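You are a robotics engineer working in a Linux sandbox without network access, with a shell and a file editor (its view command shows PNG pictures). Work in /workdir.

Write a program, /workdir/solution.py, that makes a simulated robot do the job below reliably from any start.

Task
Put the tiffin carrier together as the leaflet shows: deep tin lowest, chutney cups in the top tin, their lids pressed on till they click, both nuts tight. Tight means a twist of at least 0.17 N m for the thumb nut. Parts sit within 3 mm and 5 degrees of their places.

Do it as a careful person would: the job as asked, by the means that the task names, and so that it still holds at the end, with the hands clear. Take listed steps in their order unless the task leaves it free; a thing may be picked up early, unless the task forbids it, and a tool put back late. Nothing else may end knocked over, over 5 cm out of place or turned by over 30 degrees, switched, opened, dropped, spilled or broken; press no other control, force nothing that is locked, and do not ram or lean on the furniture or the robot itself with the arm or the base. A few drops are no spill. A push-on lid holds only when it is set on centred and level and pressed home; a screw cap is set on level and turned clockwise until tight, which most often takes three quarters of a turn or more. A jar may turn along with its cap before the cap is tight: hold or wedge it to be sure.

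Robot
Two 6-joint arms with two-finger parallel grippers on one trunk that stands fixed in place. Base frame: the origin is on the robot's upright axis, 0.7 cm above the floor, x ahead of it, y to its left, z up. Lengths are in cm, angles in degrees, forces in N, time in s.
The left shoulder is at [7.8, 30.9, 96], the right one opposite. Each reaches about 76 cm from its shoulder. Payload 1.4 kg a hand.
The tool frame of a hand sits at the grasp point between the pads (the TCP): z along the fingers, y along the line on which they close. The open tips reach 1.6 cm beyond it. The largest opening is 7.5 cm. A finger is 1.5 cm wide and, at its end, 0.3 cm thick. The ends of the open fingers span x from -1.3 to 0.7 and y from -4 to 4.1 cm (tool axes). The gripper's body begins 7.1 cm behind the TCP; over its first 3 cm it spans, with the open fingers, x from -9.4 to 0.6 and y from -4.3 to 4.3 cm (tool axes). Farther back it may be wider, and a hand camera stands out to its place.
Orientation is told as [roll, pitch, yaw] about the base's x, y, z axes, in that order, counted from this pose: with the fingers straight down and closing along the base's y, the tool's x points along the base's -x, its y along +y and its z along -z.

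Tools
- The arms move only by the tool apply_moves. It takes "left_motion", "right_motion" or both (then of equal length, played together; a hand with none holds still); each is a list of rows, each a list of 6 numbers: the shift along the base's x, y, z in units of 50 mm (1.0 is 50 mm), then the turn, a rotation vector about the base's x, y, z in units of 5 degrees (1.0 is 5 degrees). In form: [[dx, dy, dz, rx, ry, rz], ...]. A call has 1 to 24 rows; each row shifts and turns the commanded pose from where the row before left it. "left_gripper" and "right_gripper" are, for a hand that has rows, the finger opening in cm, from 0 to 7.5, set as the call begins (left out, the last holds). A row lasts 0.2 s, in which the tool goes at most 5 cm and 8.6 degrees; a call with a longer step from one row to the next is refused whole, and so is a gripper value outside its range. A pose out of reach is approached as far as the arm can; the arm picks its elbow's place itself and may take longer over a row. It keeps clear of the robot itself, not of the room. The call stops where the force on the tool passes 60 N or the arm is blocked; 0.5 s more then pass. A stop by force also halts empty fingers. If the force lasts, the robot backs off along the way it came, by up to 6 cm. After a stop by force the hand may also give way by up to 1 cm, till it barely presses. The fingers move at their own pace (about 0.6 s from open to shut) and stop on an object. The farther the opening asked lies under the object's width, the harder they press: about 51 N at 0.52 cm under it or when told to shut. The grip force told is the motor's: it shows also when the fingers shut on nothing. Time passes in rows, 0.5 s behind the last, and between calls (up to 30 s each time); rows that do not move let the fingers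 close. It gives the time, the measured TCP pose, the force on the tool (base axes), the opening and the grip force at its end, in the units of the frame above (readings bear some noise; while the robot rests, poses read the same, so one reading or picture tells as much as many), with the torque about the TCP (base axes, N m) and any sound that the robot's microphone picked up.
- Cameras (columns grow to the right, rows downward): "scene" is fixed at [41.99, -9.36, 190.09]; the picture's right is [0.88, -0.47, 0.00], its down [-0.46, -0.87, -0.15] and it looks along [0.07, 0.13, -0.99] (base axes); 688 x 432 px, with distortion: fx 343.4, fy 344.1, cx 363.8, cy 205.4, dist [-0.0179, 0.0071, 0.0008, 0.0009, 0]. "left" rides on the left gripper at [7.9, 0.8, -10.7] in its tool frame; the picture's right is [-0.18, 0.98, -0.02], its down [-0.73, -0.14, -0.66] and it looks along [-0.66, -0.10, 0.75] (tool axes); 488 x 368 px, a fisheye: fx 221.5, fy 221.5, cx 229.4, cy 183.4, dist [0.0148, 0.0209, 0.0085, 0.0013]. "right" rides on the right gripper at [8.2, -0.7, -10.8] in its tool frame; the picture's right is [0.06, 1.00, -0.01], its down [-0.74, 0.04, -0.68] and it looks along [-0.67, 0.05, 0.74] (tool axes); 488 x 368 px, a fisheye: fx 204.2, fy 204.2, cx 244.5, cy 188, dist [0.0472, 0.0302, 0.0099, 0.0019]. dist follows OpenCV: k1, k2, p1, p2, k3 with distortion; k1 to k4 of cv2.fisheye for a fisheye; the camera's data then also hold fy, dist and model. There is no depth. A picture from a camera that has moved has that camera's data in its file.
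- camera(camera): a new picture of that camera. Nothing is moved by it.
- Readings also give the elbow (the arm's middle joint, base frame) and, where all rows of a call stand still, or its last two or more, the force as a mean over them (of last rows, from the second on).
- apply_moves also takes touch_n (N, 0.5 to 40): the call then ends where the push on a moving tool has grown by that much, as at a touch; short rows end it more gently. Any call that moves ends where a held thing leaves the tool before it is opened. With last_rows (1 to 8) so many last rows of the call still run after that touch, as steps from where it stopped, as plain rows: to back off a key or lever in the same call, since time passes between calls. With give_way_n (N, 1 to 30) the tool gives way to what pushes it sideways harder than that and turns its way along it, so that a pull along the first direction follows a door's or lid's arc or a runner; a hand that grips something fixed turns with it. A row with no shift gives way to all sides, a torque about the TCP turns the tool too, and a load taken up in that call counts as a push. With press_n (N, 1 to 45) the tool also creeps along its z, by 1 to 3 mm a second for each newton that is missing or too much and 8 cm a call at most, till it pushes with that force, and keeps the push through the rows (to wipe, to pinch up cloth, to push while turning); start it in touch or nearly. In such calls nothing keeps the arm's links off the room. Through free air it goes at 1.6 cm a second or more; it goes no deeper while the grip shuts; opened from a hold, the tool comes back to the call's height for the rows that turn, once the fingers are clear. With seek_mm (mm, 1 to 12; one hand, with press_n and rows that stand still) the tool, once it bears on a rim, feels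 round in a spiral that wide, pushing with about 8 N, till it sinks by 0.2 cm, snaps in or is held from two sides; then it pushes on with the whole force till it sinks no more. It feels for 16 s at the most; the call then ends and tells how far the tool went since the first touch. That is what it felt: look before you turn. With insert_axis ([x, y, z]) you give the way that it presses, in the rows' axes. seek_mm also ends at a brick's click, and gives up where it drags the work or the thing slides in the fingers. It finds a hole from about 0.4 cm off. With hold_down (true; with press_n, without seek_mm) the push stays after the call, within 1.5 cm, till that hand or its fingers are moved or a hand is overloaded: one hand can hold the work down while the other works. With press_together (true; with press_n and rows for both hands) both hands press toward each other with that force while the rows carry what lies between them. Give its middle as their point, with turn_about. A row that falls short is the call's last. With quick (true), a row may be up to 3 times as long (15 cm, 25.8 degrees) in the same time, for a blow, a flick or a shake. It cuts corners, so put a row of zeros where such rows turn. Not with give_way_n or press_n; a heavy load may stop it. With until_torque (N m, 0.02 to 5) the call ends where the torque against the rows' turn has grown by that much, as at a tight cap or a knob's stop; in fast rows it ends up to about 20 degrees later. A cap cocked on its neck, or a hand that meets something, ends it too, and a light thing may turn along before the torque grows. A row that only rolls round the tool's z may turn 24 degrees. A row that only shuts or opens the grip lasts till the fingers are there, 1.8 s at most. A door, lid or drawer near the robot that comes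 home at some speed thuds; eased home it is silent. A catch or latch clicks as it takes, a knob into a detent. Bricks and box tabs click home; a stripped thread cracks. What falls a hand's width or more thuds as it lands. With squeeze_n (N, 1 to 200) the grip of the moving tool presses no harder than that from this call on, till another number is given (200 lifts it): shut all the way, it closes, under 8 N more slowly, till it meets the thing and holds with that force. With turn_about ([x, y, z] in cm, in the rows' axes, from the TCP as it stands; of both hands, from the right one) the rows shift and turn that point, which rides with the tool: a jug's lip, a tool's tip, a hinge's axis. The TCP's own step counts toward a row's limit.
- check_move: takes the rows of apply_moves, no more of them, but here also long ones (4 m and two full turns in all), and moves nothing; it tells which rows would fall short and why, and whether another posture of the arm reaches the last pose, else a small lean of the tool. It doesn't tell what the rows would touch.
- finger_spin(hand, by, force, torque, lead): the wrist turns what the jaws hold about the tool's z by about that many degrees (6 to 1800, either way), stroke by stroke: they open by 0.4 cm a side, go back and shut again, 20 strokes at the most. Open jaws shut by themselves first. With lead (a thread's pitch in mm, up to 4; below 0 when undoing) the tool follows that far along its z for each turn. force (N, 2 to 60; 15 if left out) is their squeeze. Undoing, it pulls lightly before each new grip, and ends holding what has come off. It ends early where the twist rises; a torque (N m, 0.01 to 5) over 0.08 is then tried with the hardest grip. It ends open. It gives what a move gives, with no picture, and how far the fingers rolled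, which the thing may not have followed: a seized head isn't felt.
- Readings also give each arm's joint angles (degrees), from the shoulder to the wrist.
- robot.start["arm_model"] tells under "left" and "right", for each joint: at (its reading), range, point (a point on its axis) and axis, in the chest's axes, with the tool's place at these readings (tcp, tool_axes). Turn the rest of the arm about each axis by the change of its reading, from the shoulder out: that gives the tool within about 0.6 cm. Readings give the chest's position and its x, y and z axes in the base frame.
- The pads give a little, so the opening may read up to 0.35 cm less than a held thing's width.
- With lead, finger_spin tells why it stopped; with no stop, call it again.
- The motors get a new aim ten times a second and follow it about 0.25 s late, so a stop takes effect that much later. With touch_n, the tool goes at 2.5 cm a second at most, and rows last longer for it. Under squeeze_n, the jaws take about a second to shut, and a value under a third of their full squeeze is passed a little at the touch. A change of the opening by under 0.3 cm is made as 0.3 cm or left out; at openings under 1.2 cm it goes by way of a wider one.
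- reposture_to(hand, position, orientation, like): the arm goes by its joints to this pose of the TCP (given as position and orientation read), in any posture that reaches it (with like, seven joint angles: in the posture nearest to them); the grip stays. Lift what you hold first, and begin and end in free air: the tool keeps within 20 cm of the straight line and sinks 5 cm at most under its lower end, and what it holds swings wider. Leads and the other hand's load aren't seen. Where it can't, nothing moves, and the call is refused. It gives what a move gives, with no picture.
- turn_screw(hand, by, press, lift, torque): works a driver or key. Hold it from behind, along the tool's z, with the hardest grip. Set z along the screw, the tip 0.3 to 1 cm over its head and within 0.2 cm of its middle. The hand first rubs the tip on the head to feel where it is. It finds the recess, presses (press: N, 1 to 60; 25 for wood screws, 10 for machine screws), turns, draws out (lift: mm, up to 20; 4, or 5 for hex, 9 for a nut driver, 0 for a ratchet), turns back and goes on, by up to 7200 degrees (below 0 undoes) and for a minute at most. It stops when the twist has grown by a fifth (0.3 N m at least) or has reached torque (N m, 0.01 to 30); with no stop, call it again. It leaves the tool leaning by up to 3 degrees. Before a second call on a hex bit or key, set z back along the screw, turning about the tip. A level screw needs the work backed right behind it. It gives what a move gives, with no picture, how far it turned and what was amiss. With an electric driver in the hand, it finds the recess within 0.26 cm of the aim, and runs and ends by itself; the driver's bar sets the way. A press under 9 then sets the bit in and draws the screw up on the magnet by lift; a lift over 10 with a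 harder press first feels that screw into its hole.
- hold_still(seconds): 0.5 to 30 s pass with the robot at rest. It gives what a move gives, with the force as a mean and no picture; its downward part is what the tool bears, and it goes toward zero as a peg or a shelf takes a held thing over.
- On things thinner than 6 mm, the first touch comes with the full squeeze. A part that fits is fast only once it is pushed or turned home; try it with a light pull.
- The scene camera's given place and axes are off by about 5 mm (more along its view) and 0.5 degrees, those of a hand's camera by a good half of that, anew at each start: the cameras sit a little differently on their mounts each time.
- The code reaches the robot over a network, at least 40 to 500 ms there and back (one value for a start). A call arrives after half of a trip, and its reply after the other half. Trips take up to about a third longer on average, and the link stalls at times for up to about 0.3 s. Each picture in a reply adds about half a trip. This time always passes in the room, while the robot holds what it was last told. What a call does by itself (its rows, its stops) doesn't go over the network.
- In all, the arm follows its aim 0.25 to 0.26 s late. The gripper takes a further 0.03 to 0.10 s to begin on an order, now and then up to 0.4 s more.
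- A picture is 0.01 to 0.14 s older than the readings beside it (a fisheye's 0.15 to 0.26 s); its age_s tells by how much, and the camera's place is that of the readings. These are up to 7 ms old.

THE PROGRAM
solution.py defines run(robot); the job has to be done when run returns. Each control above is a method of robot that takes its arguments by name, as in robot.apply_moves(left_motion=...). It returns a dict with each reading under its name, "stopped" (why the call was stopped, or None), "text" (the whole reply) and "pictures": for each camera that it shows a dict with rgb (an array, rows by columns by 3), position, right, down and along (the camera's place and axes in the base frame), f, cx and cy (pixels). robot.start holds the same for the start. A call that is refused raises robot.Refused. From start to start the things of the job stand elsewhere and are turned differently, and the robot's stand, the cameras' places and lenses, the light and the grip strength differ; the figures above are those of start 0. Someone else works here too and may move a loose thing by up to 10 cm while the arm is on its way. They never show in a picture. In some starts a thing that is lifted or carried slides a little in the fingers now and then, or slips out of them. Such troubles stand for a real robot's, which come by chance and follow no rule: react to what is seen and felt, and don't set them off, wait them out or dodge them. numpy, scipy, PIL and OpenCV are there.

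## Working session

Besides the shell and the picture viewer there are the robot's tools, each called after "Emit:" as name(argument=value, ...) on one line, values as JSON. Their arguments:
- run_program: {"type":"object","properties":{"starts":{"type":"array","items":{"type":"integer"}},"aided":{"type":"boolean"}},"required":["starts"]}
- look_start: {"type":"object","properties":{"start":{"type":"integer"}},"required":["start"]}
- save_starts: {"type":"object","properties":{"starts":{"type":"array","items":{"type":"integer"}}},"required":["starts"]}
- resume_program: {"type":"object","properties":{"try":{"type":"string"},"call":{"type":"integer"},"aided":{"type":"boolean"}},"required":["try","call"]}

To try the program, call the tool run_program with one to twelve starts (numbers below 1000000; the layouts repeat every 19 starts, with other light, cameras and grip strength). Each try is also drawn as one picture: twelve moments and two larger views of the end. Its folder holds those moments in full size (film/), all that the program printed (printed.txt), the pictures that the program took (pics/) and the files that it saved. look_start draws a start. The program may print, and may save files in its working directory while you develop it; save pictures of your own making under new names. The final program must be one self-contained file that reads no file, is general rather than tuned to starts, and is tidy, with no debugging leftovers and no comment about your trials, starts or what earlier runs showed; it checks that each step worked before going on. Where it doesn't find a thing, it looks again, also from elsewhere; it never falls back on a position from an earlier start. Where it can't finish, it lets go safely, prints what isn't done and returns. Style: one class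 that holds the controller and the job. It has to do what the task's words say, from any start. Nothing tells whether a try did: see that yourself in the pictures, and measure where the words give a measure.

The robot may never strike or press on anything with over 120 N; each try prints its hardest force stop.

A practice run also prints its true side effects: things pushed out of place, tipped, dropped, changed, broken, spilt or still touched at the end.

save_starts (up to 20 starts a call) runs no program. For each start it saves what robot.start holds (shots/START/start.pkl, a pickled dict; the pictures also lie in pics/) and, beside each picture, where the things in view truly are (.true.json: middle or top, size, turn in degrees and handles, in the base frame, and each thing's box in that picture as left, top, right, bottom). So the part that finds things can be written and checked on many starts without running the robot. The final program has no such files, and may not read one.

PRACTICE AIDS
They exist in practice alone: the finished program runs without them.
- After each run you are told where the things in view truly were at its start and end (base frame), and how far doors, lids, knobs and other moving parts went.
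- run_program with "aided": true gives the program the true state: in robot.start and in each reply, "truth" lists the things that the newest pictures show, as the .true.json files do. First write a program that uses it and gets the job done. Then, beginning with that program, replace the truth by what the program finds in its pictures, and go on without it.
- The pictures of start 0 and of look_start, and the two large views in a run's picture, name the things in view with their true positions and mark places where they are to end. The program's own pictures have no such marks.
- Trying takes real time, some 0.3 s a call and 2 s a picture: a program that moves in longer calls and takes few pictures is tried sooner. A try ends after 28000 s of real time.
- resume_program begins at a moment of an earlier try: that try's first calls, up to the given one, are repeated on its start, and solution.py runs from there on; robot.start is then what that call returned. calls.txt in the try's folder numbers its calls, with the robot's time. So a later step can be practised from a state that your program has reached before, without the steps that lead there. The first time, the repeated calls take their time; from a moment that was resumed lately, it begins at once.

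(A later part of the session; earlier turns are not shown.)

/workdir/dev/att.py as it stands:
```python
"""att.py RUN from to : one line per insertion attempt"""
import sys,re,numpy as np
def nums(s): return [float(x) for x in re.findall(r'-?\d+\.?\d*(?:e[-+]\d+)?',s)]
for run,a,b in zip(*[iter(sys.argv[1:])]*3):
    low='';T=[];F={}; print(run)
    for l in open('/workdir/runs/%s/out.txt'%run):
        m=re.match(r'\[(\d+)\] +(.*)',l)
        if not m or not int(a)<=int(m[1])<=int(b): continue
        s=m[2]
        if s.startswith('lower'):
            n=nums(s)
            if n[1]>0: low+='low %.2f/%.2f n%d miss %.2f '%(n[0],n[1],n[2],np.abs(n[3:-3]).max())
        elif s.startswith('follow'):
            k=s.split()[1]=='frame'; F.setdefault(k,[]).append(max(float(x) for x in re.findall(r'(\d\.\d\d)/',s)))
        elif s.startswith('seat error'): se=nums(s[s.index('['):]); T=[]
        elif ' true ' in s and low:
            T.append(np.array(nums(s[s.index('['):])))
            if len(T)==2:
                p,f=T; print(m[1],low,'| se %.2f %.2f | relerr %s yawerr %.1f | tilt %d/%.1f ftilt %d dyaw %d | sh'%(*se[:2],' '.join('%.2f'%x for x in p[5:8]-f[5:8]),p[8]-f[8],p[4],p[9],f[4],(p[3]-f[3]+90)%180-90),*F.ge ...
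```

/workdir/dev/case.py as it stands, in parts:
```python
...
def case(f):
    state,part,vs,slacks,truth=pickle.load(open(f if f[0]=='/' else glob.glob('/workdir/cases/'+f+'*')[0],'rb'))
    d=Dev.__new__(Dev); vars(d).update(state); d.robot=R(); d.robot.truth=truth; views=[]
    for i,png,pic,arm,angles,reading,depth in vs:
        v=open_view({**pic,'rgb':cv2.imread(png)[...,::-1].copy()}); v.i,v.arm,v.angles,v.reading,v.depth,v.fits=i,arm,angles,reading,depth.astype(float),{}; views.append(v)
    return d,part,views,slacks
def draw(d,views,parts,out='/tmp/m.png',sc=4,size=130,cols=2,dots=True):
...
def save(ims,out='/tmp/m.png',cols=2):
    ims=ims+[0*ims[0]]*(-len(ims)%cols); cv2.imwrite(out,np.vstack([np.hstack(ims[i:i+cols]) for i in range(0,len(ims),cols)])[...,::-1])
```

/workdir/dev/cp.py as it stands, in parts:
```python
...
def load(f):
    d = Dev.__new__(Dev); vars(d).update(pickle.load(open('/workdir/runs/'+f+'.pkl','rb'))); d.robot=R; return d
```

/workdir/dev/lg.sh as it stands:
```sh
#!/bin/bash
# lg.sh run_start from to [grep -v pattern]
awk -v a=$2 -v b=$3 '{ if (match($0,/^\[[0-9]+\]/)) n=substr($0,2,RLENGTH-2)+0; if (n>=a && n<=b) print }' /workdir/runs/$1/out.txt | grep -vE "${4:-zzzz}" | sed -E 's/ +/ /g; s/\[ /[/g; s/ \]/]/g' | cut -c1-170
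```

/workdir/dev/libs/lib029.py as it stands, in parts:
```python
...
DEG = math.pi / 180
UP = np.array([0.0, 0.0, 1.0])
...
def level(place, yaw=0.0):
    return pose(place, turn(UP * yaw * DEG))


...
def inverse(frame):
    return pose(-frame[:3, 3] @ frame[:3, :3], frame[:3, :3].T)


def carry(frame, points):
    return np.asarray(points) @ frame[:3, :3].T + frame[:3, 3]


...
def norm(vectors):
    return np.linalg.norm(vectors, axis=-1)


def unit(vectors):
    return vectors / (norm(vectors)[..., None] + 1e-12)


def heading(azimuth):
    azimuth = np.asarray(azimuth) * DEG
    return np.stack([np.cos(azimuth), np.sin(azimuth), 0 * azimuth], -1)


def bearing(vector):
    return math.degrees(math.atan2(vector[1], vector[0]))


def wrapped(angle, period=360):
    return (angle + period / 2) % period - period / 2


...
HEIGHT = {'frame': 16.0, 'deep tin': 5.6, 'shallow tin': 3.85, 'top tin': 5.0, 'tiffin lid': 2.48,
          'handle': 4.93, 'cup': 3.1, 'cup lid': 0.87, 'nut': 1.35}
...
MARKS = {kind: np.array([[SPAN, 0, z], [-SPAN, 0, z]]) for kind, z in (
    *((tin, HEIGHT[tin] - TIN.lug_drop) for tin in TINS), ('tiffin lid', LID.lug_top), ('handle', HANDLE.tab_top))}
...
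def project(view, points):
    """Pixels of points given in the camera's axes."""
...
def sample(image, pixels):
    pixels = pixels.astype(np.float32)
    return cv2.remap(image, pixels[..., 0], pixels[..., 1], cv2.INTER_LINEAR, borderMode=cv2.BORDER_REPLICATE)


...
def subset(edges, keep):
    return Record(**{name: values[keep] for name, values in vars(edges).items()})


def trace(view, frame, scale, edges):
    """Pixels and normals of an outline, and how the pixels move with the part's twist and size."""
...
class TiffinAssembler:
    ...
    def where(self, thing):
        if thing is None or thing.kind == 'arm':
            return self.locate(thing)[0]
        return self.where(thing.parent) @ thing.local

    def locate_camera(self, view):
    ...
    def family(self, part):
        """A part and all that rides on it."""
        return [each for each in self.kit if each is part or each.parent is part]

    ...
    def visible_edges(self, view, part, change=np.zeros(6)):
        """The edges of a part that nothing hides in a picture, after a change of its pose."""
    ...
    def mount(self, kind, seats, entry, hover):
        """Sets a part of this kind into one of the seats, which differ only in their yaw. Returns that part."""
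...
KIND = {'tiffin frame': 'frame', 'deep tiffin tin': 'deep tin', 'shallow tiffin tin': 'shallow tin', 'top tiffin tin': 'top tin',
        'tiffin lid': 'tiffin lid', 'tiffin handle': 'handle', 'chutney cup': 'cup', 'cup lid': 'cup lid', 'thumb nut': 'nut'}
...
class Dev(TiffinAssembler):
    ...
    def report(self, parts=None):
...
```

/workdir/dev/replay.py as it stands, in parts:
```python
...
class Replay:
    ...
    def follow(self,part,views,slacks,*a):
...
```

View /tmp/m.png

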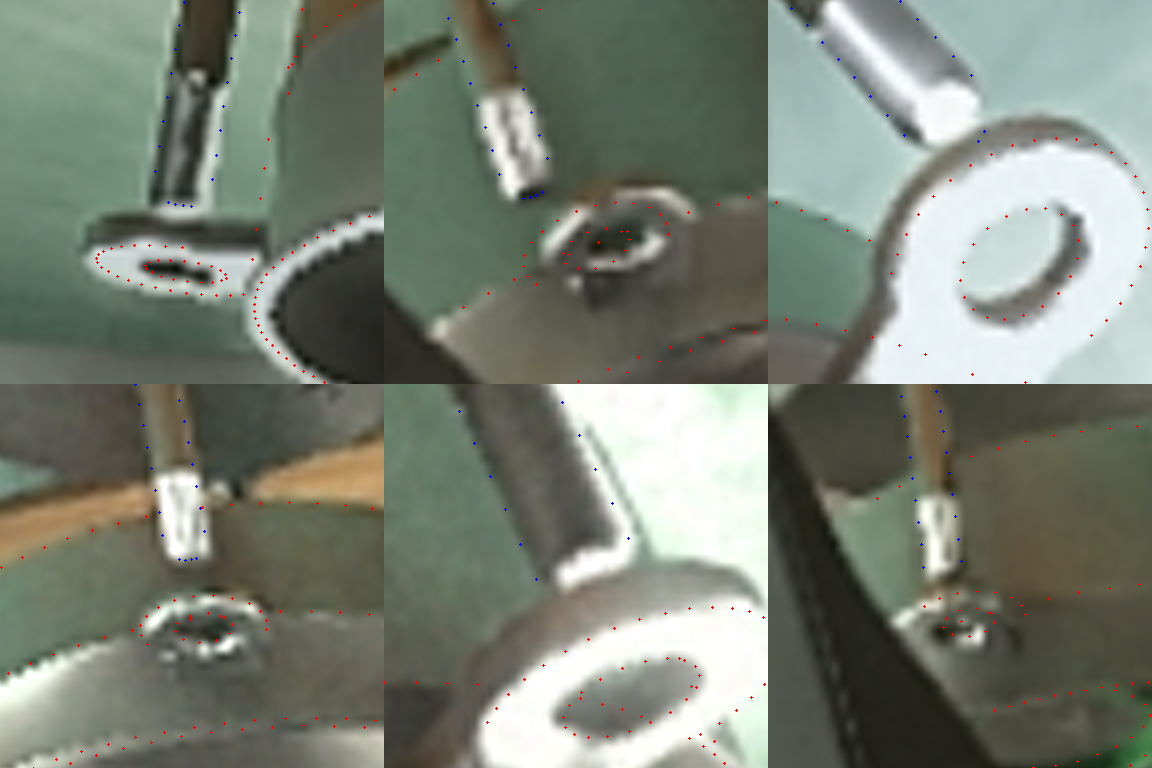

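```bash
cd /workdir/dev; python att.py 029_start42 862 1090 029_start47 1272 1450 029_start50 1462 1640 029_start53 1462 1690 029_start40 1197 1380 | cut -c1-140 | sed 's/yawerr [-0-9.]* //; s/ftilt.*| sh/sh/'
```

```text
029_start42
924 low 0.76/0.77 n13 miss 0.32  | se 0.41 -0.13 | relerr -0.03 0.04 -0.16 | tilt 0/0.9 sh 0.68 0.59 f 0.57 0.5
947 low 0.71/0.77 n16 miss 0.34  | se 0.39 -0.10 | relerr 0.05 0.04 -0.13 | tilt 1/1.3 sh 0.71 0.58 f 0.57 0.56
968 low 0.26/0.77 n14 miss 0.18  | se 0.25 0.40 | relerr -0.02 0.08 -0.13 | tilt 1/0.7 sh 0.63 0.59 f 0.58 0.56
989 low 0.69/0.77 n14 miss 0.22  | se 0.34 -0.03 | relerr -0.04 0.05 -0.06 | tilt 0/0.8 sh 0.7 0.6 f 0.59 0.56
1014 low 0.73/0.77 n18 miss 0.27  | se 0.36 -0.05 | relerr -0.06 0.10 -0.08 | tilt 1/1.1 sh 0.67 0.56 f 0.58 0.
1038 low 0.69/0.77 n17 miss 0.29  | se 0.39 -0.05 | relerr -0.04 0.03 -0.08 | tilt 0/0.8 sh 0.65 0.57 f 0.58 0.
1063 low 0.70/0.77 n18 miss 0.26  | se 0.37 -0.04 | relerr -0.04 0.09 -0.06 | tilt 1/1.2 sh 0.67 0.56 f 0.59 0.
1087 low 0.69/0.77 n16 miss 0.33  | se 0.41 -0.06 | relerr -0.04 0.05 -0.09 | tilt 0/0.9 sh 0.64 0.57 f 0.59 0.
029_start47
1334 low 0.64/0.77 n14 miss 0.32  | se 0.34 -0.02 | relerr 0.18 0.05 -0.15 | tilt 1/1.4 sh 0.72 0.58 f 0.61 0.
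1352 low 0.15/0.77 n11 miss 0.36  | se 0.33 0.50 | relerr 0.19 -0.01 -0.14 | tilt 1/0.7 sh 0.73 0.6 f 0.61 0.6
1373 low 0.16/0.77 n12 miss 0.29  | se 0.33 0.47 | relerr 0.26 -0.04 -0.17 | tilt 1/1.0 sh 0.71 0.58 f 0.61 0.
1397 low 0.65/0.77 n17 miss 0.26  | se 0.31 -0.01 | relerr 0.07 0.00 -0.14 | tilt 0/0.7 sh 0.66 0.56 f 0.6 0.6
1418 low 0.23/0.77 n12 miss 0.33  | se 0.32 0.44 | relerr 0.07 0.06 -0.09 | tilt 1/1.1 sh 0.71 0.64 f 0.62 0.6
1449 low 0.20/0.77 n18 miss 0.14  | se 0.27 0.49 | relerr 0.13 -0.04 -0.14 | tilt 1/0.5 sh 0.69 0.54 f 0.6 0.6
029_start50
1524 low 0.23/0.77 n13 miss 0.32  | se 0.39 0.45 | relerr -0.03 0.12 -0.10 | tilt 1/1.0 sh 0.8 0.73 f 0.57 0.5
1544 low 0.24/0.77 n13 miss 0.34  | se 0.40 0.41 | relerr 0.02 0.07 -0.04 | tilt 2/1.2 sh 0.79 0.74 f 0.58 0.5
1567 low 0.18/0.77 n16 miss 0.30  | se 0.37 0.44 | relerr 0.03 0.02 -0.01 | tilt 2/1.1 sh 0.72 0.72 f 0.56 0.5
1585 low 0.17/0.77 n11 miss 0.24  | se 0.34 0.47 | relerr 0.04 0.03 -0.09 | tilt 1/0.8 sh 0.76 0.72 f 0.57 0.5
1607 low 0.24/0.77 n12 miss 0.20  | se 0.19 0.44 | relerr -0.05 0.05 -0.02 | tilt 1/0.8 sh 0.78 0.73 f 0.57 0.
1631 low 0.24/0.77 n13 miss 0.44  | se 0.44 0.43 | relerr 0.01 0.02 -0.02 | tilt 2/1.3 sh 0.75 0.68 f 0.57 0.5
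029_start53
1521 low 0.25/0.77 n14 miss 0.04  | se 0.09 0.41 | relerr 0.09 0.12 -0.04 | tilt 0/0.4 sh 0.69 0.74 f 0.61 0.
1542 low 0.21/0.77 n14 miss 0.11  | se 0.16 0.46 | relerr 0.10 0.09 0.01 | tilt 0/0.4 sh 0.71 0.72 f 0.62 0.6
1564 low 0.21/0.77 n15 miss 0.06  | se 0.16 0.44 | relerr 0.07 0.07 -0.01 | tilt 1/0.2 sh 0.73 0.71 f 0.63 0.
1586 low 0.13/0.77 n15 miss 0.08  | se 0.16 0.46 | relerr 0.05 0.05 0.01 | tilt 1/0.1 sh 0.66 0.73 f 0.62 0.6
1607 low 0.40/0.77 n14 miss 0.07  | se 0.19 0.47 | relerr 0.10 0.03 0.22 | tilt 8/1.8 sh 0.73 0.61 f 0.62 0.6
1634 low 0.18/0.77 n19 miss 0.06  | se 0.18 0.47 | relerr 0.10 0.01 0.02 | tilt 3/0.6 sh 0.71 0.5 f 0.62 0.64
1655 low 0.16/0.77 n14 miss 0.18  | se 0.21 0.47 | relerr -0.01 0.06 0.02 | tilt 0/0.9 sh 0.69 0.58 f 0.63 0.
1679 low 0.30/0.77 n17 miss 0.10  | se 0.07 0.28 | relerr -0.04 -0.02 -0.06 | tilt 4/0.3 sh 0.65 0.48 f 0.64 
029_start40
1256 low 0.23/0.77 n13 miss 0.23  | se 0.30 0.44 | relerr 0.13 0.09 -0.24 | tilt 2/1.7 sh 0.69 0.69 f 0.39 0.
1281 low 0.65/0.77 n18 miss 0.34  | se 0.37 -0.02 | relerr 0.20 0.19 -0.19 | tilt 0/0.5 sh 0.72 0.66 f 0.4 0.
1301 low 0.25/0.77 n13 miss 0.30  | se 0.39 0.44 | relerr 0.18 0.24 -0.23 | tilt 0/0.7 sh 0.74 0.71 f 0.43 0.
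1321 low 0.25/0.77 n13 miss 0.27  | se 0.42 0.43 | relerr 0.15 0.17 -0.25 | tilt 1/0.4 sh 0.71 0.69 f 0.44 0.
1343 low 0.24/0.77 n15 miss 0.30  | se 0.31 0.44 | relerr 0.20 0.20 -0.23 | tilt 0/0.5 sh 0.72 0.68 f 0.44 0.
1364 low 0.22/0.77 n14 miss 0.27  | se 0.34 0.47 | relerr 0.16 0.17 -0.20 | tilt 0/0.6 sh 0.71 0.68 f 0.44 0.
```

```bash
cd /workdir/dev; export OMP_NUM_THREADS=1; (python replay.py 029_start42 862 950 'lid|frame' &  python replay.py 029_start50 1462 1545 'lid|frame'; wait ) 2>&1 | tail -5; ./lg.sh 029_start42 895 930 'follow (nut|handle)'; cat > t47.py <<'EOF'
"""t47.py sc size cases : overlay of the load, cups and top tin"""
from case import *
import sys
ims=[]
for f in sys.argv[3:]:
    d,p,vs,sl=case(f); d.follow(p,vs,sl); L=[a.load for a in d.arms if a.load] or [p]; F=[q for q in d.family(d.frame) if q.kind in('cup','cup lid','top tin')]; d.report(L+F+[d.frame])
    for v in vs:
        ims+=draw(d,[v],L*8+F,None,int(sys.argv[1]),int(sys.argv[2]))
save(ims,cols=2)
EOF
python t47.py 4 140 029_start42_0924_cupl 029_start50_1524_cupl
```

```text
[897] follow cup lid 0.57/80 0.64/67 moved [-0.01 0.01 0.02] [0.4 0.2 0.] 
[897] follow frame 0.56/1684 0.56/1690 moved [-0. -0.02 -0.] [-0. -0. -0.2] 
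[905] lower 0.18 of 0.00 in 8 calls miss [-0.02 0.04] lag [0.15 -0.21 0.03]
[908] follow cup lid 0.68/80 0.68/81 moved [-0.01 -0.01 0.] [-0. 0. 0.] 
[908] follow frame 0.57/1585 0.57/1585 moved [-0. 0.01 -0.] [-0. -0. -0.] 
[921] lower 0.76 of 0.77 in 13 calls miss [0.28 0.32] lag [0.64 0.19 1.08]
[924] follow frame 0.57/1585 0.57/1584 moved [0.05 -0. -0.] [0. 0. -0.2] 
[924] follow cup lid 0.59/65 0.56/69 moved [0.02 -0.01 -0.06] [-0.2 0.2 -0.] 
[924] seat error cup lid [0.41 -0.13] z/s 12.77
[924] cup lid true [44.6, -2.0, 87.1] 89.0 0 err [-0.2 0.11 -0.09] yaw 0.5 tilt 0.9
[924] frame true [42.8, -4.8, 81.9] -90.0 0 err [-0.17 0.07 0.07] yaw -0.4 tilt 0.1
[925] lower 0.63 of 0.00 in 0 calls miss [-0.42 -0.18] lag [0.04 -0.31 -0.77]
[928] follow cup lid 0.68/80 0.71/80 moved [-0.01 -0.01 0.05] [-0.5 0. 0.] 
[928] follow frame 0.57/1651 0.57/1650 moved [-0.04 0. -0.] [-0. -0. 0.3] 
[0]     follow cup lid 0.59/65 0.56/69 moved [ 0.02 -0.01 -0.06] [-0.2  0.2 -0. ] 
[0] cup lid     true [44.6, -2.0, 87.1] 89.0 0 err [-0.2   0.11 -0.09] yaw 0.5 tilt 0.9
[0] top tin     true [42.9, -4.8, 85.9] -90.0 0 err [-0.32  0.06  0.06] yaw -0.7 tilt 0.4
[0] cup lid     true [39.8, -4.7, 87.0] -164.0 0 err [-0.18  0.01  0.01] yaw 14.3 tilt 1.7
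[0] cup         true [44.4, -7.5, 85.6] -12.0 0 err [-0.27  0.05  0.12] yaw -48.7 tilt 0.5
[0] cup         true [44.5, -2.1, 85.6] 82.0 0 err [-0.37 -0.09  0.12] yaw 82.5 tilt 0.4
[0] cup         true [39.8, -4.7, 85.6] -166.0 0 err [-0.25 -0.02  0.11] yaw -29.1 tilt 0.4
[0] frame       true [42.8, -4.8, 81.9] -90.0 0 err [-0.17  0.07  0.07] yaw -0.4 tilt 0.1
[0]     follow cup lid 0.73/65 moved [ 0.01 -0.01  0.01] [-0.2 -0.4 -0. ] 
[0] cup lid     true [52.0, 3.7, 87.5] -53.0 1 err [ 0.31  0.39 -0.66] yaw 78.4 tilt 1.0
[0] top tin     true [50.4, 0.9, 85.8] -87.0 0 err [ 0.22  0.19 -0.57] yaw -0.4 tilt 0.2
[0] cup lid     true [47.3, 0.8, 86.9] -77.0 0 err [ 0.32  0.25 -0.62] yaw 35.0 tilt 1.6
[0] cup         true [51.9, 3.8, 85.5] 156.0 1 err [ 0.17  0.   -0.56] yaw -78.4 tilt 0.4
[0] cup         true [47.3, 0.8, 85.5] 67.0 0 err [ 0.15  0.15 -0.55] yaw -64.0 tilt 0.2
[0] cup         true [52.2, -1.8, 85.5] 51.0 0 err [ 0.22  0.24 -0.55] yaw -48.2 tilt 0.4
[0] frame       true [50.4, 0.8, 81.7] -87.0 0 err [ 0.34  0.27 -0.56] yaw -0.3 tilt 0.1
```

View /tmp/m.png

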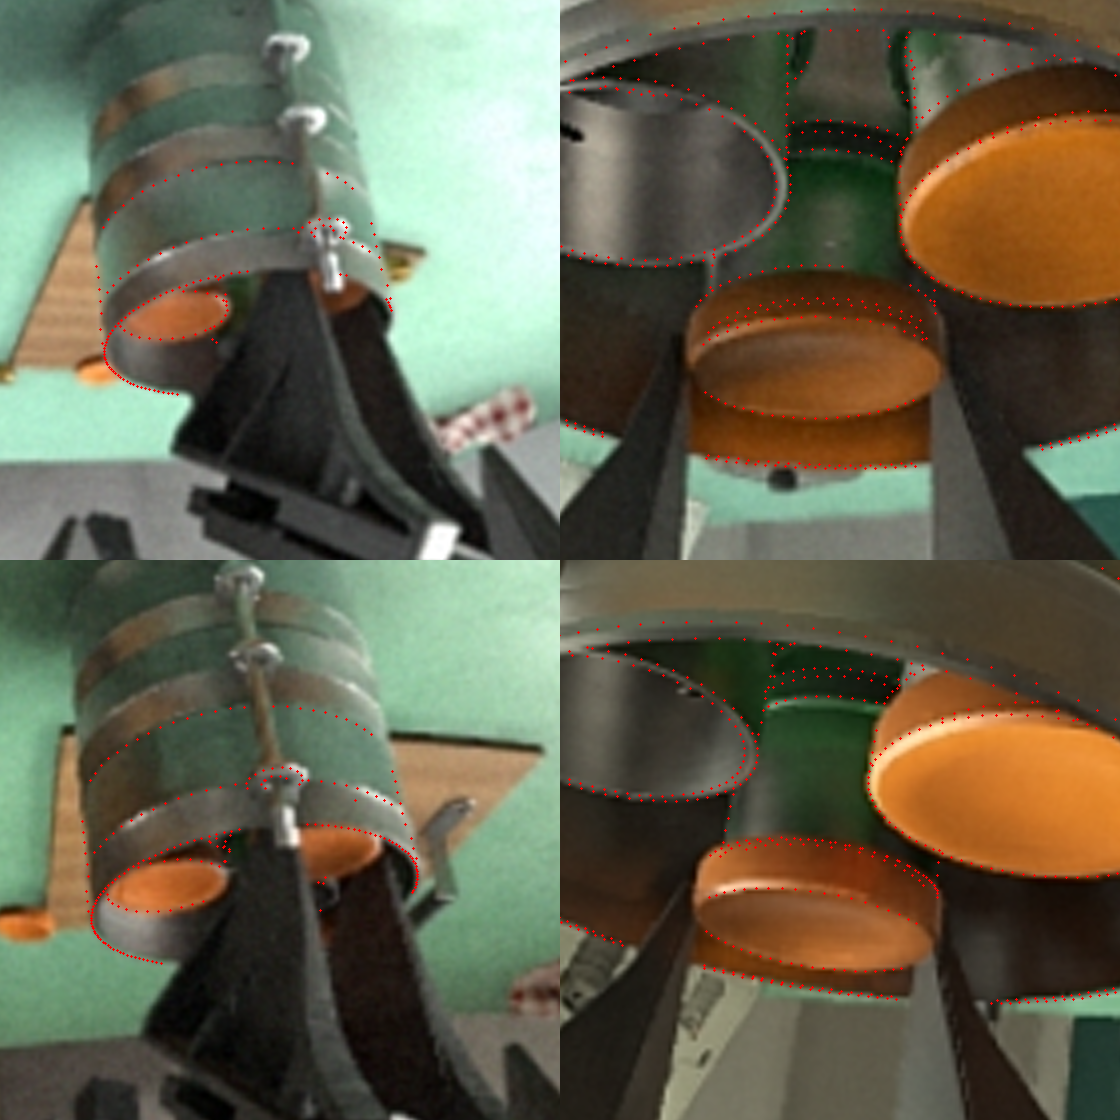

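```bash
cd /workdir/runs; for s in 41 42 47 53 39; do echo "== $s"; grep -E "stroke|STEP 1[4-7]|Setback" 029_start$s/out.txt | sed -n '/STEP 14/,$p' | sed -E 's/ +/ /g; s/\[ /[/g; s/ \]/]/g; s/0\././g' | awk '/STEP|Setback|True/{if(p)print p; print; p=""; next}{p=$0}' | cut -c1-150 | uniq; done; grep -h "out of reach" 029*/out.txt | cut -c1-300 | head -3
```

```text
== 41
[1311] STEP 14 start_nut ['left', 4.0] t=1434
[1517] STEP 15 start_nut ['right', inf] t=1767
[1919] stroke 6.31 40 [-.03 .07 .03 .13 .11 .06 .16 .22 .17 .21 .23 .32 .26 .25 .26 .22 .19 .28 .32 .28 .38 .35] w 2.3
[1930] STEP 16 tighten_nut ['left'] t=2363
[2035] stroke 4.81 11 [.33 .14 .3 .29 .5 .29 .27] w 2.37
[2046] STEP 17 tighten_nut ['right'] t=2515
== 42
[2286] STEP 14 start_nut ['left', 4.0] t=2184
[2508] STEP 15 start_nut ['right', inf] t=2502
[2861] stroke 6.00 36 [.01 .06 .03 . .07 .12 .14 .12 .15 .15 .32 .3 .37 .37] w 2.26
[2872] STEP 16 tighten_nut ['left'] t=3000
[3034] stroke 5.95 4 [.42 .55] w 2.27
[3045] STEP 17 tighten_nut ['right'] t=3211
== 47
[2237] STEP 14 start_nut ['left', 4.0] t=2078
Setback: the left arm was stopped: out of reach
[2540] STEP 15 start_nut ['right', inf] t=2500
[2857] stroke 5.00 26 [.08 .06 .09 .18 .13 .15 .24 .21 .24 .27 .42 .3 .46 .31] w 2.49
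[2868] STEP 16 tighten_nut ['left'] t=2937
[2979] stroke 4.97 18 [.22 .12 .1 .23 .19 .42 .16 .3 .56 .58] w 2.41
[2990] STEP 17 tighten_nut ['right'] t=3086
== 53
[2235] STEP 14 start_nut ['left', 4.0] t=2324
[2456] STEP 15 start_nut ['right', inf] t=2671
[2764] stroke 5.33 28 [. .12 .07 .17 .16 .1 .17 .27 .22 .28 .39 .41] w 2.28
[2775] STEP 16 tighten_nut ['left'] t=3171
[2906] stroke 5.12 24 [.09 .09 .12 .16 .09 .26 .12 .19 .38 .48] w 2.28
[2917] STEP 17 tighten_nut ['right'] t=3361
== 39
[1772] STEP 14 start_nut ['left', 4.0] t=1978
[2010] STEP 15 start_nut ['right', inf] t=2371
[2332] stroke 5.70 40 [.08 .08 .03 .06 .06 .02 .05 .11 .21 .18 .22 .19 .17 .16 .36 .32 .49 .36] w 2.34
[2343] STEP 16 tighten_nut ['left'] t=2901
[2530] stroke 5.70 30 [.14 .13 .07 . .06 .1 .11 .08 .09 .03] w .0
Setback: the fingers slipped off a nut
Setback: the right arm was stopped: out of reach
[2650] stroke 5.70 21 [.14 .23 .09 .2 .13 .15 .16 .65 .71] w 2.34
[2661] STEP 17 tighten_nut ['right'] t=3335
Setback: no hand can hold the carrier
Setback: the right arm was stopped: out of reach
Setback: the left arm was stopped: out of reach
Setback: the right arm was stopped: out of reach
```

```bash
cd /workdir/dev; ./lg.sh 029_start41 1700 2110 follow | grep -v shut | sed 's/0\././g' | cut -c1-140; python - <<'EOF'
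import pickle,glob,re,numpy as np
for f in sorted(glob.glob('/workdir/runs/029*/log.pkl')):
    L=pickle.load(open(f,'rb'))
    for i,(n,kw,r) in enumerate(L):
        if 'out of reach' in r.get('text',''):
            a='left' if 'left_motion' in kw else 'right'; m=np.array(kw[a+'_motion'])
            print(f[-10:-8],i,a,len(m),m.sum(0).round(1)*5,r[a+'_joint angles'],r['stopped'],[l[:230] for l in r['text'].split('\n') if 'out of reach' in l])
print(L[0][2]['arm_model']['left']['range'])
EOF
```

```text
[1764] stroke 4.03 39 [.04 .04 .04 .08 -.06 .05 .04 .1 .07 .04 .03 .02 .04] w 2.3
[1785] stroke 4.36 39 [.05 .03 .07 .04 .07 .08 .06 .01 -.01 .04 .12 .08 .13] w 2.3
[1806] stroke 4.68 39 [.03 .06 .06 .1 .06 .05 .11 .08 .09 .03 .03 .09 .08] w 2.3
[1826] stroke 5.01 39 [-.01 .04 .02 .05 .04 .06 .04 .1 .04 .06 -. .09 .05] w 2.3
[1846] stroke 5.33 39 [.09 .07 .07 -. .05 .02 .03 .07 .07 .03 .07 .09 .06] w 2.3
[1867] stroke 5.66 39 [.04 .05 .05 .06 .06 .04 .11 -.06 .07 .04 .03 .07 .05] w 2.3
[1889] stroke 5.98 39 [.08 .01 .06 .06 .07 .04 .11 .02 .09 .06 .08 .06 .06] w 2.31
[1919] stroke 6.31 40 [-.03 .07 .03 .13 .11 .06 .16 .22 .17 .21 .23 .32 .26 .25 .26 .22 .19 .28 .32 .28 .38 .35] w 2.3
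[1930] CHECKPOINT 15
[1930] STEP 16 tighten_nut ['left'] t=2363
[1969] seat error nut [.02 -.38] z/s 15.33
[1969] nut true [46.5, 6.4, 89.6] -149.0 0 err [-.07 .42 -.22] yaw 66.9 tilt 1.0
[1969] frame true [45.7, -.4, 81.6] -97.0 0 err [-.19 .41 -.1] yaw -.5 tilt .2
[1969] seat error nut [.02 -.38] z/s 15.33
[1969] nut true [46.5, 6.4, 89.6] -149.0 0 err [-.07 .42 -.22] yaw 66.9 tilt 1.0
[1969] frame true [45.7, -.4, 81.6] -97.0 0 err [-.19 .41 -.1] yaw -.5 tilt .2
[1993] stroke 4.20 36 [-.03 .02 .04 -.01 .08 .06 .1 .02 .06 .03 .1 .08] w 2.37
[2018] stroke 4.50 37 [.12 .04 .08 .06 .07 .12 .1 .02 .08 .19 .11 .22 .19 .19 .15] w 2.3
[2035] stroke 4.81 11 [.33 .14 .3 .29 .5 .29 .27] w 2.37
[2046] CHECKPOINT 16
[2046] STEP 17 tighten_nut ['right'] t=2515
[2076] seat error nut [.09 -.55] z/s 15.16
[2076] nut true [44.5, -7.0, 89.4] -43.0 0 err [-.17 .18 -.15] yaw 62.1 tilt 1.6
[2076] frame true [45.7, -.2, 81.6] -10.0 0 err [-.09 .19 -.1] yaw -.9 tilt .3
[2076] seat error nut [.09 -.55] z/s 15.16
[2076] nut true [44.5, -7.0, 89.4] -43.0 0 err [-.17 .18 -.15] yaw 62.1 tilt 1.6
[2076] frame true [45.7, -.2, 81.6] -10.0 0 err [-.09 .19 -.1] yaw -.9 tilt .3
[2091] stroke 6.64 6 [.34 .33 .38 .38] w 2.32
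[2102] CHECKPOINT 17
[2102] STEP 18 empty_hands [] t=2596
[2109] CHECKPOINT 18
The tiffin carrier is put together.
[2109] real 4612 s, cpu 180 s
39 2569 right 8 [-8.5 19.   0.  -1.   5.  20. ] [5.9, 57.8, 0.0, 17.0, 85.0, 88.4, -2.1] None ['right hand out of reach, approached as far as the arm can: row 1 (row 1: joint 4 at its end (1 is at the shoulder); short by 1.0 cm and 1.0 degrees)']
47 2493 left 6 [0. 0. 3. 0. 0. 0.] [23.3, 67.7, 0.0, 12.9, 83.4, 55.4, -63.9] None ["left hand out of reach, approached as far as the arm can: row 5 (row 5: the arm can't take that pose from this posture; short by 0.6 cm and 0.0 degrees)"]
50 2828 right 16 [-0.  -0.5  0.  -2.5 -2.5 90. ] [24.3, 65.9, 0.0, 17.0, 84.4, 66.3, -67.6] None ['right hand out of reach, approached as far as the arm can: row 16 (row 16: joint 4 at its end (1 is at the shoulder); short by 0.1 cm and 3.0 degrees)']
50 2834 right 6 [0. 0. 3. 0. 0. 0.] [24.2, 66.9, 0.0, 14.2, 85.5, 66.1, -67.7] None ['right hand out of reach, approached as far as the arm can: row 2 (row 2: joint 4 at its end (1 is at the shoulder); short by 0.5 cm and 0.0 degrees)']
52 2126 left 6 [0. 0. 3. 0. 0. 0.] [35.8, 50.4, 0.0, 40.8, 86.3, 65.3, -96.6] None ['left hand out of reach, approached as far as the arm can: row 5 (row 5: joint 4 at its end (1 is at the shoulder); short by 0.5 cm and 0.0 degrees)']
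[[-148.0, 173.0], [-88.0, 118.0], [0.0, 0.0], [2.0, 175.0], [-88.0, 88.0], [2.0, 178.0], [-118.0, 118.0]]
```

```bash
cd /workdir/dev; ./lg.sh 029_start40 2005 2030 'follow frame|frame true' | cut -c1-130; python att.py 029_start40 2060 2220 029_start50 2442 2600 | cut -c1-130 | sed 's/yawerr [-0-9.]* //; s/ftilt.*| sh/sh/'; grep -B6 -A3 "no free path" ../runs/029_start52/out.txt | cut -c1-150; python - <<'EOF'
import glob,re,numpy as np
for f in sorted(glob.glob('/workdir/runs/029*/out.txt')):
    s=open(f).read(); o=[]
    for a,b in (('STEP 15','STEP 16'),('STEP 16','STEP 17')):
        t=[np.array(x.split(),float) for x in re.findall(r'stroke [\d.]+ \d+ \[([^\]]*)\]',s[s.index(a):s.index(b)])]
        o.append('%.2f'%np.median(t[0]))
    print(f[-10:-8],*o,end='; ')
EOF
```

```text
[2015] lower 0.28 of 0.75 in 15 calls miss [0.04 0.1] lag [0.25 0.19 0.56]
[2018] follow nut 0.50/56 0.53/53 moved [-0.01 0.02 -0.01] [0.3 -0.1 0.] 
[2018] seat error nut [0.1 0.34] z/s 16.04
[2018] nut true [41.7, -11.0, 91.2] -149.0 2 err [0.55 0.24 0.29] yaw -45.7 tilt 0.6
[2018] frame true [43.5, -4.3, 82.1] -105.0 0 err [0.58 0.37 0.36] yaw 0.2 tilt 0.3
[2025] follow nut 0.25/57 0.24/58 0.11/60 0.27/67 moved [-0.1 -0.09 -0.33] [-32. 14.7 6.1] 
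[2025] seat error nut [0.07 -0.02] z/s 15.69
[2025] nut true [41.9, -10.5, 90.7] -161.0 47 err [0.47 0.04 0.3] yaw -29.5 tilt 34.6
[2025] frame true [43.5, -4.3, 82.1] -105.0 0 err [0.59 0.36 0.36] yaw 0.2 tilt 0.3
[2025] seat error nut [0.07 -0.02] z/s 15.69
[2025] nut true [41.9, -10.5, 90.7] -161.0 47 err [0.47 0.04 0.3] yaw -29.5 tilt 34.6
[2025] frame true [43.5, -4.3, 82.1] -105.0 0 err [0.59 0.36 0.36] yaw 0.2 tilt 0.3
Setback: the nut does not sit right
029_start40
2122 low 0.51/0.75 n15 miss 0.61  | se 0.70 0.14 | relerr 0.24 0.42 -0.29 | tilt 1/1.5 sh 0.4 0.43
2144 low 0.53/0.75 n15 miss 0.64  | se 0.60 0.16 | relerr 0.20 0.48 -0.27 | tilt 1/1.5 sh 0.42 0.4
2168 low 0.81/0.75 n17 miss 0.31  | se 0.45 -0.15 | relerr 0.32 0.43 -0.27 | tilt 0/2.9 sh 0.4 0.4
2199 low 0.49/0.75 n21 miss 0.55  | se 0.71 0.20 | relerr 0.30 0.40 -0.23 | tilt 4/2.4 sh 0.38 0.3
029_start50
2498 low 0.54/0.75 n16 miss 0.07  | se 0.09 0.08 | relerr 0.00 0.15 -0.14 | tilt 0/0.4 sh 0.64 0.54
[1284]     lower -0.01 of 0.00 in 6 calls miss [-0.2   0.02] lag [-0.21  0.2  -0.27]
[1286]     follow cup 0.48/109 0.49/109 0.48/108 0.49/109 moved [-0.01 -0.01 -0.01] [-0.  -0.2  0. ] 
[1292]     lower 0.05 of 0.00 in 6 calls miss [0.02 0.01] lag [ 0.03  0.09 -0.16]
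[1297]     lower 0.20 of 0.00 in 5 calls miss [-0.16  0.01] lag [-0.21  0.07 -0.26]
[1298]   shut 3.71 25.2
[1301]     follow cup 0.42/81 0.44/84 0.43/84 0.44/84 moved [ 0.09 -0.03 -0.  ] [ 0.3 -1.1 -0. ] 
Setback: the left arm finds no free path
[1307]     follow cup 0.38/83 0.38/84 0.37/86 0.38/81 moved [-0.    0.    0.02] [0.  0.1 0. ] 
[1322]     lower 0.12 of 1.50 in 15 calls miss [0.06 0.09] lag [0.23 0.05 1.19]
[1327]     follow cup 0.44/112 0.47/113 0.46/110 0.47/112 moved [-0.04 -0.03 -0.05] [-2.  -0.2 -0.4] 
39 0.06 0.04; 40 0.06 0.04; 41 0.04 0.05; 42 0.03 0.06; 47 0.06 0.06; 50 0.06 0.07; 52 0.04 0.06; 53 0.04 0.07; 
```

```bash
cd /workdir/dev; export OMP_NUM_THREADS=1; rm ../cases/028*; (nohup bash -c 'for s in 39 40 41 42; do python replay.py 029_start$s 37 9999; done' > /tmp/r1.txt 2>&1 &); (nohup bash -c 'for s in 47 50 52 53; do python replay.py 029_start$s 39 9999; done' > /tmp/r2.txt 2>&1 &); sleep 560; ls ../cases | cut -c1-11 | uniq -c; tail -3 /tmp/r1.txt /tmp/r2.txt
```

```text
    324 029_start39
    326 029_start40
    250 029_start41
     59 029_start42
    381 029_start47
    402 029_start50
    293 029_start52
     21 029_start53tail: option used in invalid context -- 3
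```

```bash
cd /workdir/dev; export OMP_NUM_THREADS=1; cat > t48.py <<'EOF'
"""score curves over yaw"""
from case import *
import sys
Dev.say=lambda *a:None
def curve(d,part,v,yaws):
    e=d.visible_edges(v,part); e=subset(e,e.ends)
    if len(e.points)<5: return 0*yaws,0
    fr=inverse(d.locate_camera(v)[0])@d.where(part); px,nm,mo=trace(v,fr,d.scale,e)
    lay=np.rint(np.arctan2(nm[:,1],nm[:,0])/(math.pi/8)).astype(int)%8
    P=px+yaws[:,None,None]*DEG*mo[...,5]
    S=sum((sample(v.slopes[k],P)*(lay==k)) for k in range(8))
    return S.sum(1),len(px)
yaws=np.arange(-5,5.1,1)
for f in sys.argv[1:]:
    d,p,vs,sl=case(f); d.follow(p,vs,sl); T=d.where(p)
    t=[t for t in d.robot.truth if KIND.get(t['name'])==p.kind][0]
    print(f,'need %.1f'%-wrapped(bearing(T[:3,0])-t['yaw'],180))
    for v in vs:
        s,n=curve(d,p,v,yaws); print('   ',v.arm.name[0],n,s.round(0).astype(int))
EOF
python t48.py 029_start53_0283_deep 029_start53_0256_deep 029_start47_0553_top 029_start47_0531_top 029_start50_0554_top 029_start50_0529_top 029_start52_0630_sh
```

```text
029_start53_0283_deep need -2.0
    l 50 [4 4 5 6 7 7 6 5 4 3 2]
    r 26 [ 1  2  3  3  3  3  1  1  0 -1 -1]
029_start53_0256_deep need -2.0
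    l 49 [4 4 5 6 7 8 7 6 5 4 2]
    r 27 [ 1  2  3  3  3  2  1  1  0  0 -1]
029_start47_0553_top need 1.6
    l 37 [ 4  5  6  7 10 12 12  9  7  6  6]
    r 13 [0 0 0 0 0 1 1 1 1 1 1]
029_start47_0531_top need 1.8
    l 37 [ 4  5  6  8 10 12 12  9  6  5  5]
    r 8 [0 0 0 0 0 0 1 1 0 0 0]
029_start50_0554_top need 1.8
    l 44 [ 2  2  2  4  8 11 10  5  4  3  1]
    r 17 [0 0 0 0 0 0 1 1 1 1 0]
029_start50_0529_top need 1.7
    l 44 [ 2  3  4  5  9 12 10  5  3  3  1]
    r 12 [0 0 0 0 0 0 0 0 0 0 0]
029_start52_0630_sh need -0.5
    l 48 [ 0  1  1  2  7 10  8  6  5  4  2]
    r 23 [0 1 2 3 3 4 3 2 1 1 0]
```

```bash
cd /workdir/dev; export OMP_NUM_THREADS=1; cat > t49.py <<'EOF'
"""yaw error before each follow, as logged state"""
from case import *
import sys,itertools
for st in sorted({f[-1:] and os.path.basename(f)[:11] for f in glob.glob('/workdir/cases/029*')}):
    for kind in ('deeptin','shallowtin','toptin'):
        out=[]
        for f in sorted(glob.glob(f'/workdir/cases/{st}_*_{kind}.pkl'))[1:6]:
            state,p,vs,sl,truth=pickle.load(open(f,'rb')); d=Dev.__new__(Dev); vars(d).update(state)
            def err(p):
                t=[t for t in truth if KIND.get(t['name'])==p.kind]
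                return wrapped(bearing(d.where(p)[:3,0])-t[0]['yaw'],180) if t else np.nan
            out.append(err(p))
        eye=carry(inverse(p.local),p.parent.mount[:3,3])-(HEIGHT[p.kind]-.8)*UP
        print(st[-2:],kind[:4],np.array(out).round(1),'frame %.1f'%err(d.frame),'eye',eye.round(0))
EOF
python t49.py
```

```text
39 deep [-0.5 -4.1  0.3  0.7 -0.4] frame -0.2 eye [-13.   6.   5.]
39 shal [ 1.   2.7 -0.  -2.2 -2.1] frame -0.0 eye [ 8. 12.  4.]
39 topt [0.5 1.3 2.4 1.2 0.6] frame 0.3 eye [-12.  -7.   1.]
40 deep [ 0.4 -1.7  0.1  0.7  0.5] frame 0.8 eye [12.  5.  7.]
40 shal [ 0.6 -3.6 -1.1  0.2  1.4] frame 0.5 eye [-6. 13.  7.]
40 topt [-0.1 -0.3  0.5  0.3 -0.4] frame 0.3 eye [-10.  -9.   5.]
41 deep [ 0.2 -0.7 -0.  -0.1 -0. ] frame -0.0 eye [-12.  -3.   8.]
41 shal [0.  1.1 0.1 0.5 0.1] frame 0.1 eye [11.  5.  8.]
41 topt [ 0.1  2.8 -0.1 -0.5 -0.4] frame -0.3 eye [-10.  -7.   8.]Traceback (most recent call last):
  File "/workdir/dev/t49.py", line 13, in <module>
    eye=carry(inverse(p.local),p.parent.mount[:3,3])-(HEIGHT[p.kind]-.8)*UP
                               ^^^^^^^^^^^^^^
AttributeError: 'NoneType' object has no attribute 'mount'
```

```bash
cd /workdir/dev; export OMP_NUM_THREADS=1; sed -i 's/^        eye=carry/        if p.parent is None: continue\n        eye=carry/' t49.py; python t49.py | tail -n +10
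```

```text
42 shal [-0.1  0.7 -0.1 -0.4 -0.3] frame -0.2 eye [10.  6.  8.]
42 topt [-0.3  3.8  0.7  0.6 -0.1] frame -0.0 eye [-12.  -1.   8.]
47 deep [ 0.1  0.3  0.9  0.1 -0. ] frame -0.6 eye [10.  9.  6.]
47 shal [ 1.1  2.6 -1.  -0.7 -0.6] frame 1.3 eye [ 8. 11.  6.]
47 topt [-0.1  1.9 -1.1 -1.6 -1.3] frame 0.8 eye [-10. -10.   3.]
50 deep [-0.1  1.8 -0.5 -0.4 -0.3] frame 0.1 eye [ 9. 11.  5.]
50 shal [-0.6  1.5  0.5 -0.3 -0.2] frame -0.3 eye [-10.  -9.   7.]
50 topt [-0.7 -0.6 -2.3 -1.7 -1.6] frame 0.4 eye [-12.  -7.   4.]
52 deep [0.6 1.5 0.7 0.3 0.3] frame 0.4 eye [12.  3.  8.]
52 shal [-0.1  2.1  0.2  0.5  0.2] frame -0.1 eye [-10.  -8.   8.]
52 topt [ 0.5  1.4  0.5 -0.1  0.2] frame 0.0 eye [-11.  -8.   7.]
53 deep [ 0.3 -3.8 -2.  -1.3 -0.6] frame -1.7 eye [  1. -15.   4.]
53 shal [] frame -1.7 eye [  1. -15.   4.]
53 topt [] frame -1.7 eye [  1. -15.   4.]
```

```bash
cd /workdir/dev; export OMP_NUM_THREADS=1; cat > t50.py <<'EOF'
"""calibrate the lugs: mean edge response over (z, radius), with the true yaw"""
from case import *
import sys,itertools
Dev.say=lambda *a:None
pat=sys.argv[1]; zs=np.arange(-.45,.21,.05); rs={'outer':np.arange(.72,.95,.03),'hole':np.arange(.28,.5,.03)}
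acc={}
for st in sorted({os.path.basename(f)[:11] for f in glob.glob('/workdir/cases/029*')}):
  for kind in pat.split(','):
    for f in sorted(glob.glob(f'/workdir/cases/{st}_*_{kind}.pkl'))[:4]:
        d,p,vs,sl=case(f)
        if not d.follow(p,vs,sl): continue
        v=vs[0]; T=d.where(p); t=[t for t in d.robot.truth if KIND.get(t['name'])==p.kind][0]
        T=T@level([0,0,0],-wrapped(bearing(T[:3,0])-t['yaw'],180)); fr=inverse(d.locate_camera(v)[0])@T; eye=inverse(fr)[:3,3]/d.scale
        e=d.visible_edges(v,p)
        for m in MARKS[p.kind]:
            if np.sum(e.ends&(e.points[:,0]*m[0]>0))<20 or norm(eye-m)>17: continue
            fa=bearing(eye-m); out=90-90*np.sign(m[0])
            for nm,R in rs.items():
              for side,mid in(('near',fa),('far',fa+180),('sides',fa+90),('sides',fa-90)):
                az=mid+np.linspace(-40,40,9)
                if nm=='outer': az=az[np.abs(wrapped(az-out))<115]
                if len(az)<3: continue
                P=lambda dr:project(v,carry(fr,d.scale*(m+zs[:,None,None,None]*UP+(R+dr)[None,:,None,None]*heading(az)))).reshape(len(zs),-1,2)
                px=P(0); tg=project(v,carry(fr,d.scale*(m+zs[:,None,None,None]*UP+R[None,:,None,None]*heading(az+1)))).reshape(len(zs),-1,2)-px; n=unit(tg)[...,::-1]*[1,-1]
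                g=norm(sample(v.smooth,px+.5*n)-sample(v.smooth,px-.5*n)).reshape(len(zs),len(R),-1).mean(-1); g=g/(g.max()+5)
                acc.setdefault((nm,side),[]).append(g)
for k,g in acc.items():
    g=np.mean(g,0); print(k,len(acc[k]),'best r per z',' '.join('%.2f:%.2f(%d)'%(z,rs[k[0]][r.argmax()],100*r.max()) for z,r in zip(zs,g)).replace('0.','.'))
EOF
python t50.py deeptin,shallowtin,toptin;  python t50.py tiffinlid
```

```text
('outer', 'near') 75 best r per z -.45:.72(20) -.40:.72(28) -.35:.72(37) -.30:.72(44) -.25:.72(46) -.20:.72(48) -.15:.72(55) -.10:.75(61) -.05:.78(68) -.00:.81(73) .05:.84(75) .10:.90(70) .15:.93(64) .20:.93(56)
('outer', 'sides') 93 best r per z -.45:.72(37) -.40:.72(38) -.35:.75(41) -.30:.78(43) -.25:.81(45) -.20:.81(48) -.15:.81(49) -.10:.78(54) -.05:.78(61) -.00:.78(65) .05:.81(63) .10:.78(56) .15:.81(48) .20:.81(42)
('hole', 'near') 75 best r per z -.45:.49(41) -.40:.49(41) -.35:.49(40) -.30:.49(35) -.25:.28(37) -.20:.28(43) -.15:.28(46) -.10:.31(51) -.05:.34(54) -.00:.37(59) .05:.40(61) .10:.46(62) .15:.49(56) .20:.49(49)
('hole', 'far') 75 best r per z -.45:.49(25) -.40:.49(33) -.35:.49(42) -.30:.49(47) -.25:.49(47) -.20:.49(50) -.15:.49(55) -.10:.46(61) -.05:.43(66) -.00:.37(71) .05:.34(73) .10:.28(72) .15:.28(60) .20:.28(43)
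('hole', 'sides') 150 best r per z -.45:.49(28) -.40:.49(28) -.35:.49(28) -.30:.40(29) -.25:.40(33) -.20:.37(37) -.15:.40(42) -.10:.40(50) -.05:.40(60) -.00:.40(68) .05:.40(68) .10:.37(60) .15:.37(51) .20:.34(42)
('outer', 'far') 57 best r per z -.45:.72(50) -.40:.72(49) -.35:.72(46) -.30:.72(45) -.25:.72(42) -.20:.93(42) -.15:.93(45) -.10:.93(48) -.05:.87(52) -.00:.84(55) .05:.78(56) .10:.72(54) .15:.72(46) .20:.72(32)
('outer', 'near') 24 best r per z -.45:.72(14) -.40:.72(18) -.35:.72(29) -.30:.72(39) -.25:.72(44) -.20:.72(43) -.15:.72(52) -.10:.75(63) -.05:.81(71) -.00:.87(73) .05:.93(65) .10:.93(51) .15:.93(47) .20:.93(42)
('outer', 'sides') 27 best r per z -.45:.72(29) -.40:.72(35) -.35:.72(39) -.30:.78(40) -.25:.75(43) -.20:.84(43) -.15:.75(46) -.10:.78(54) -.05:.81(64) -.00:.84(66) .05:.84(57) .10:.84(47) .15:.84(40) .20:.81(33)
('hole', 'near') 24 best r per z -.45:.34(46) -.40:.43(46) -.35:.49(46) -.30:.49(46) -.25:.49(44) -.20:.49(38) -.15:.28(39) -.10:.28(42) -.05:.28(47) -.00:.34(50) .05:.43(46) .10:.49(42) .15:.37(40) .20:.46(44)
('hole', 'far') 24 best r per z -.45:.49(28) -.40:.49(35) -.35:.49(36) -.30:.49(37) -.25:.49(43) -.20:.49(50) -.15:.49(57) -.10:.49(62) -.05:.43(67) -.00:.34(72) .05:.28(68) .10:.28(57) .15:.28(40) .20:.28(29)
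('hole', 'sides') 48 best r per z -.45:.49(28) -.40:.49(28) -.35:.49(28) -.30:.49(28) -.25:.37(29) -.20:.31(30) -.15:.40(40) -.10:.40(47) -.05:.37(59) -.00:.37(67) .05:.37(60) .10:.34(55) .15:.31(45) .20:.28(36)
('outer', 'far') 21 best r per z -.45:.72(51) -.40:.81(50) -.35:.75(51) -.30:.72(57) -.25:.72(59) -.20:.72(56) -.15:.72(50) -.10:.93(41) -.05:.90(39) -.00:.87(40) .05:.78(41) .10:.72(36) .15:.72(28) .20:.72(21)
```

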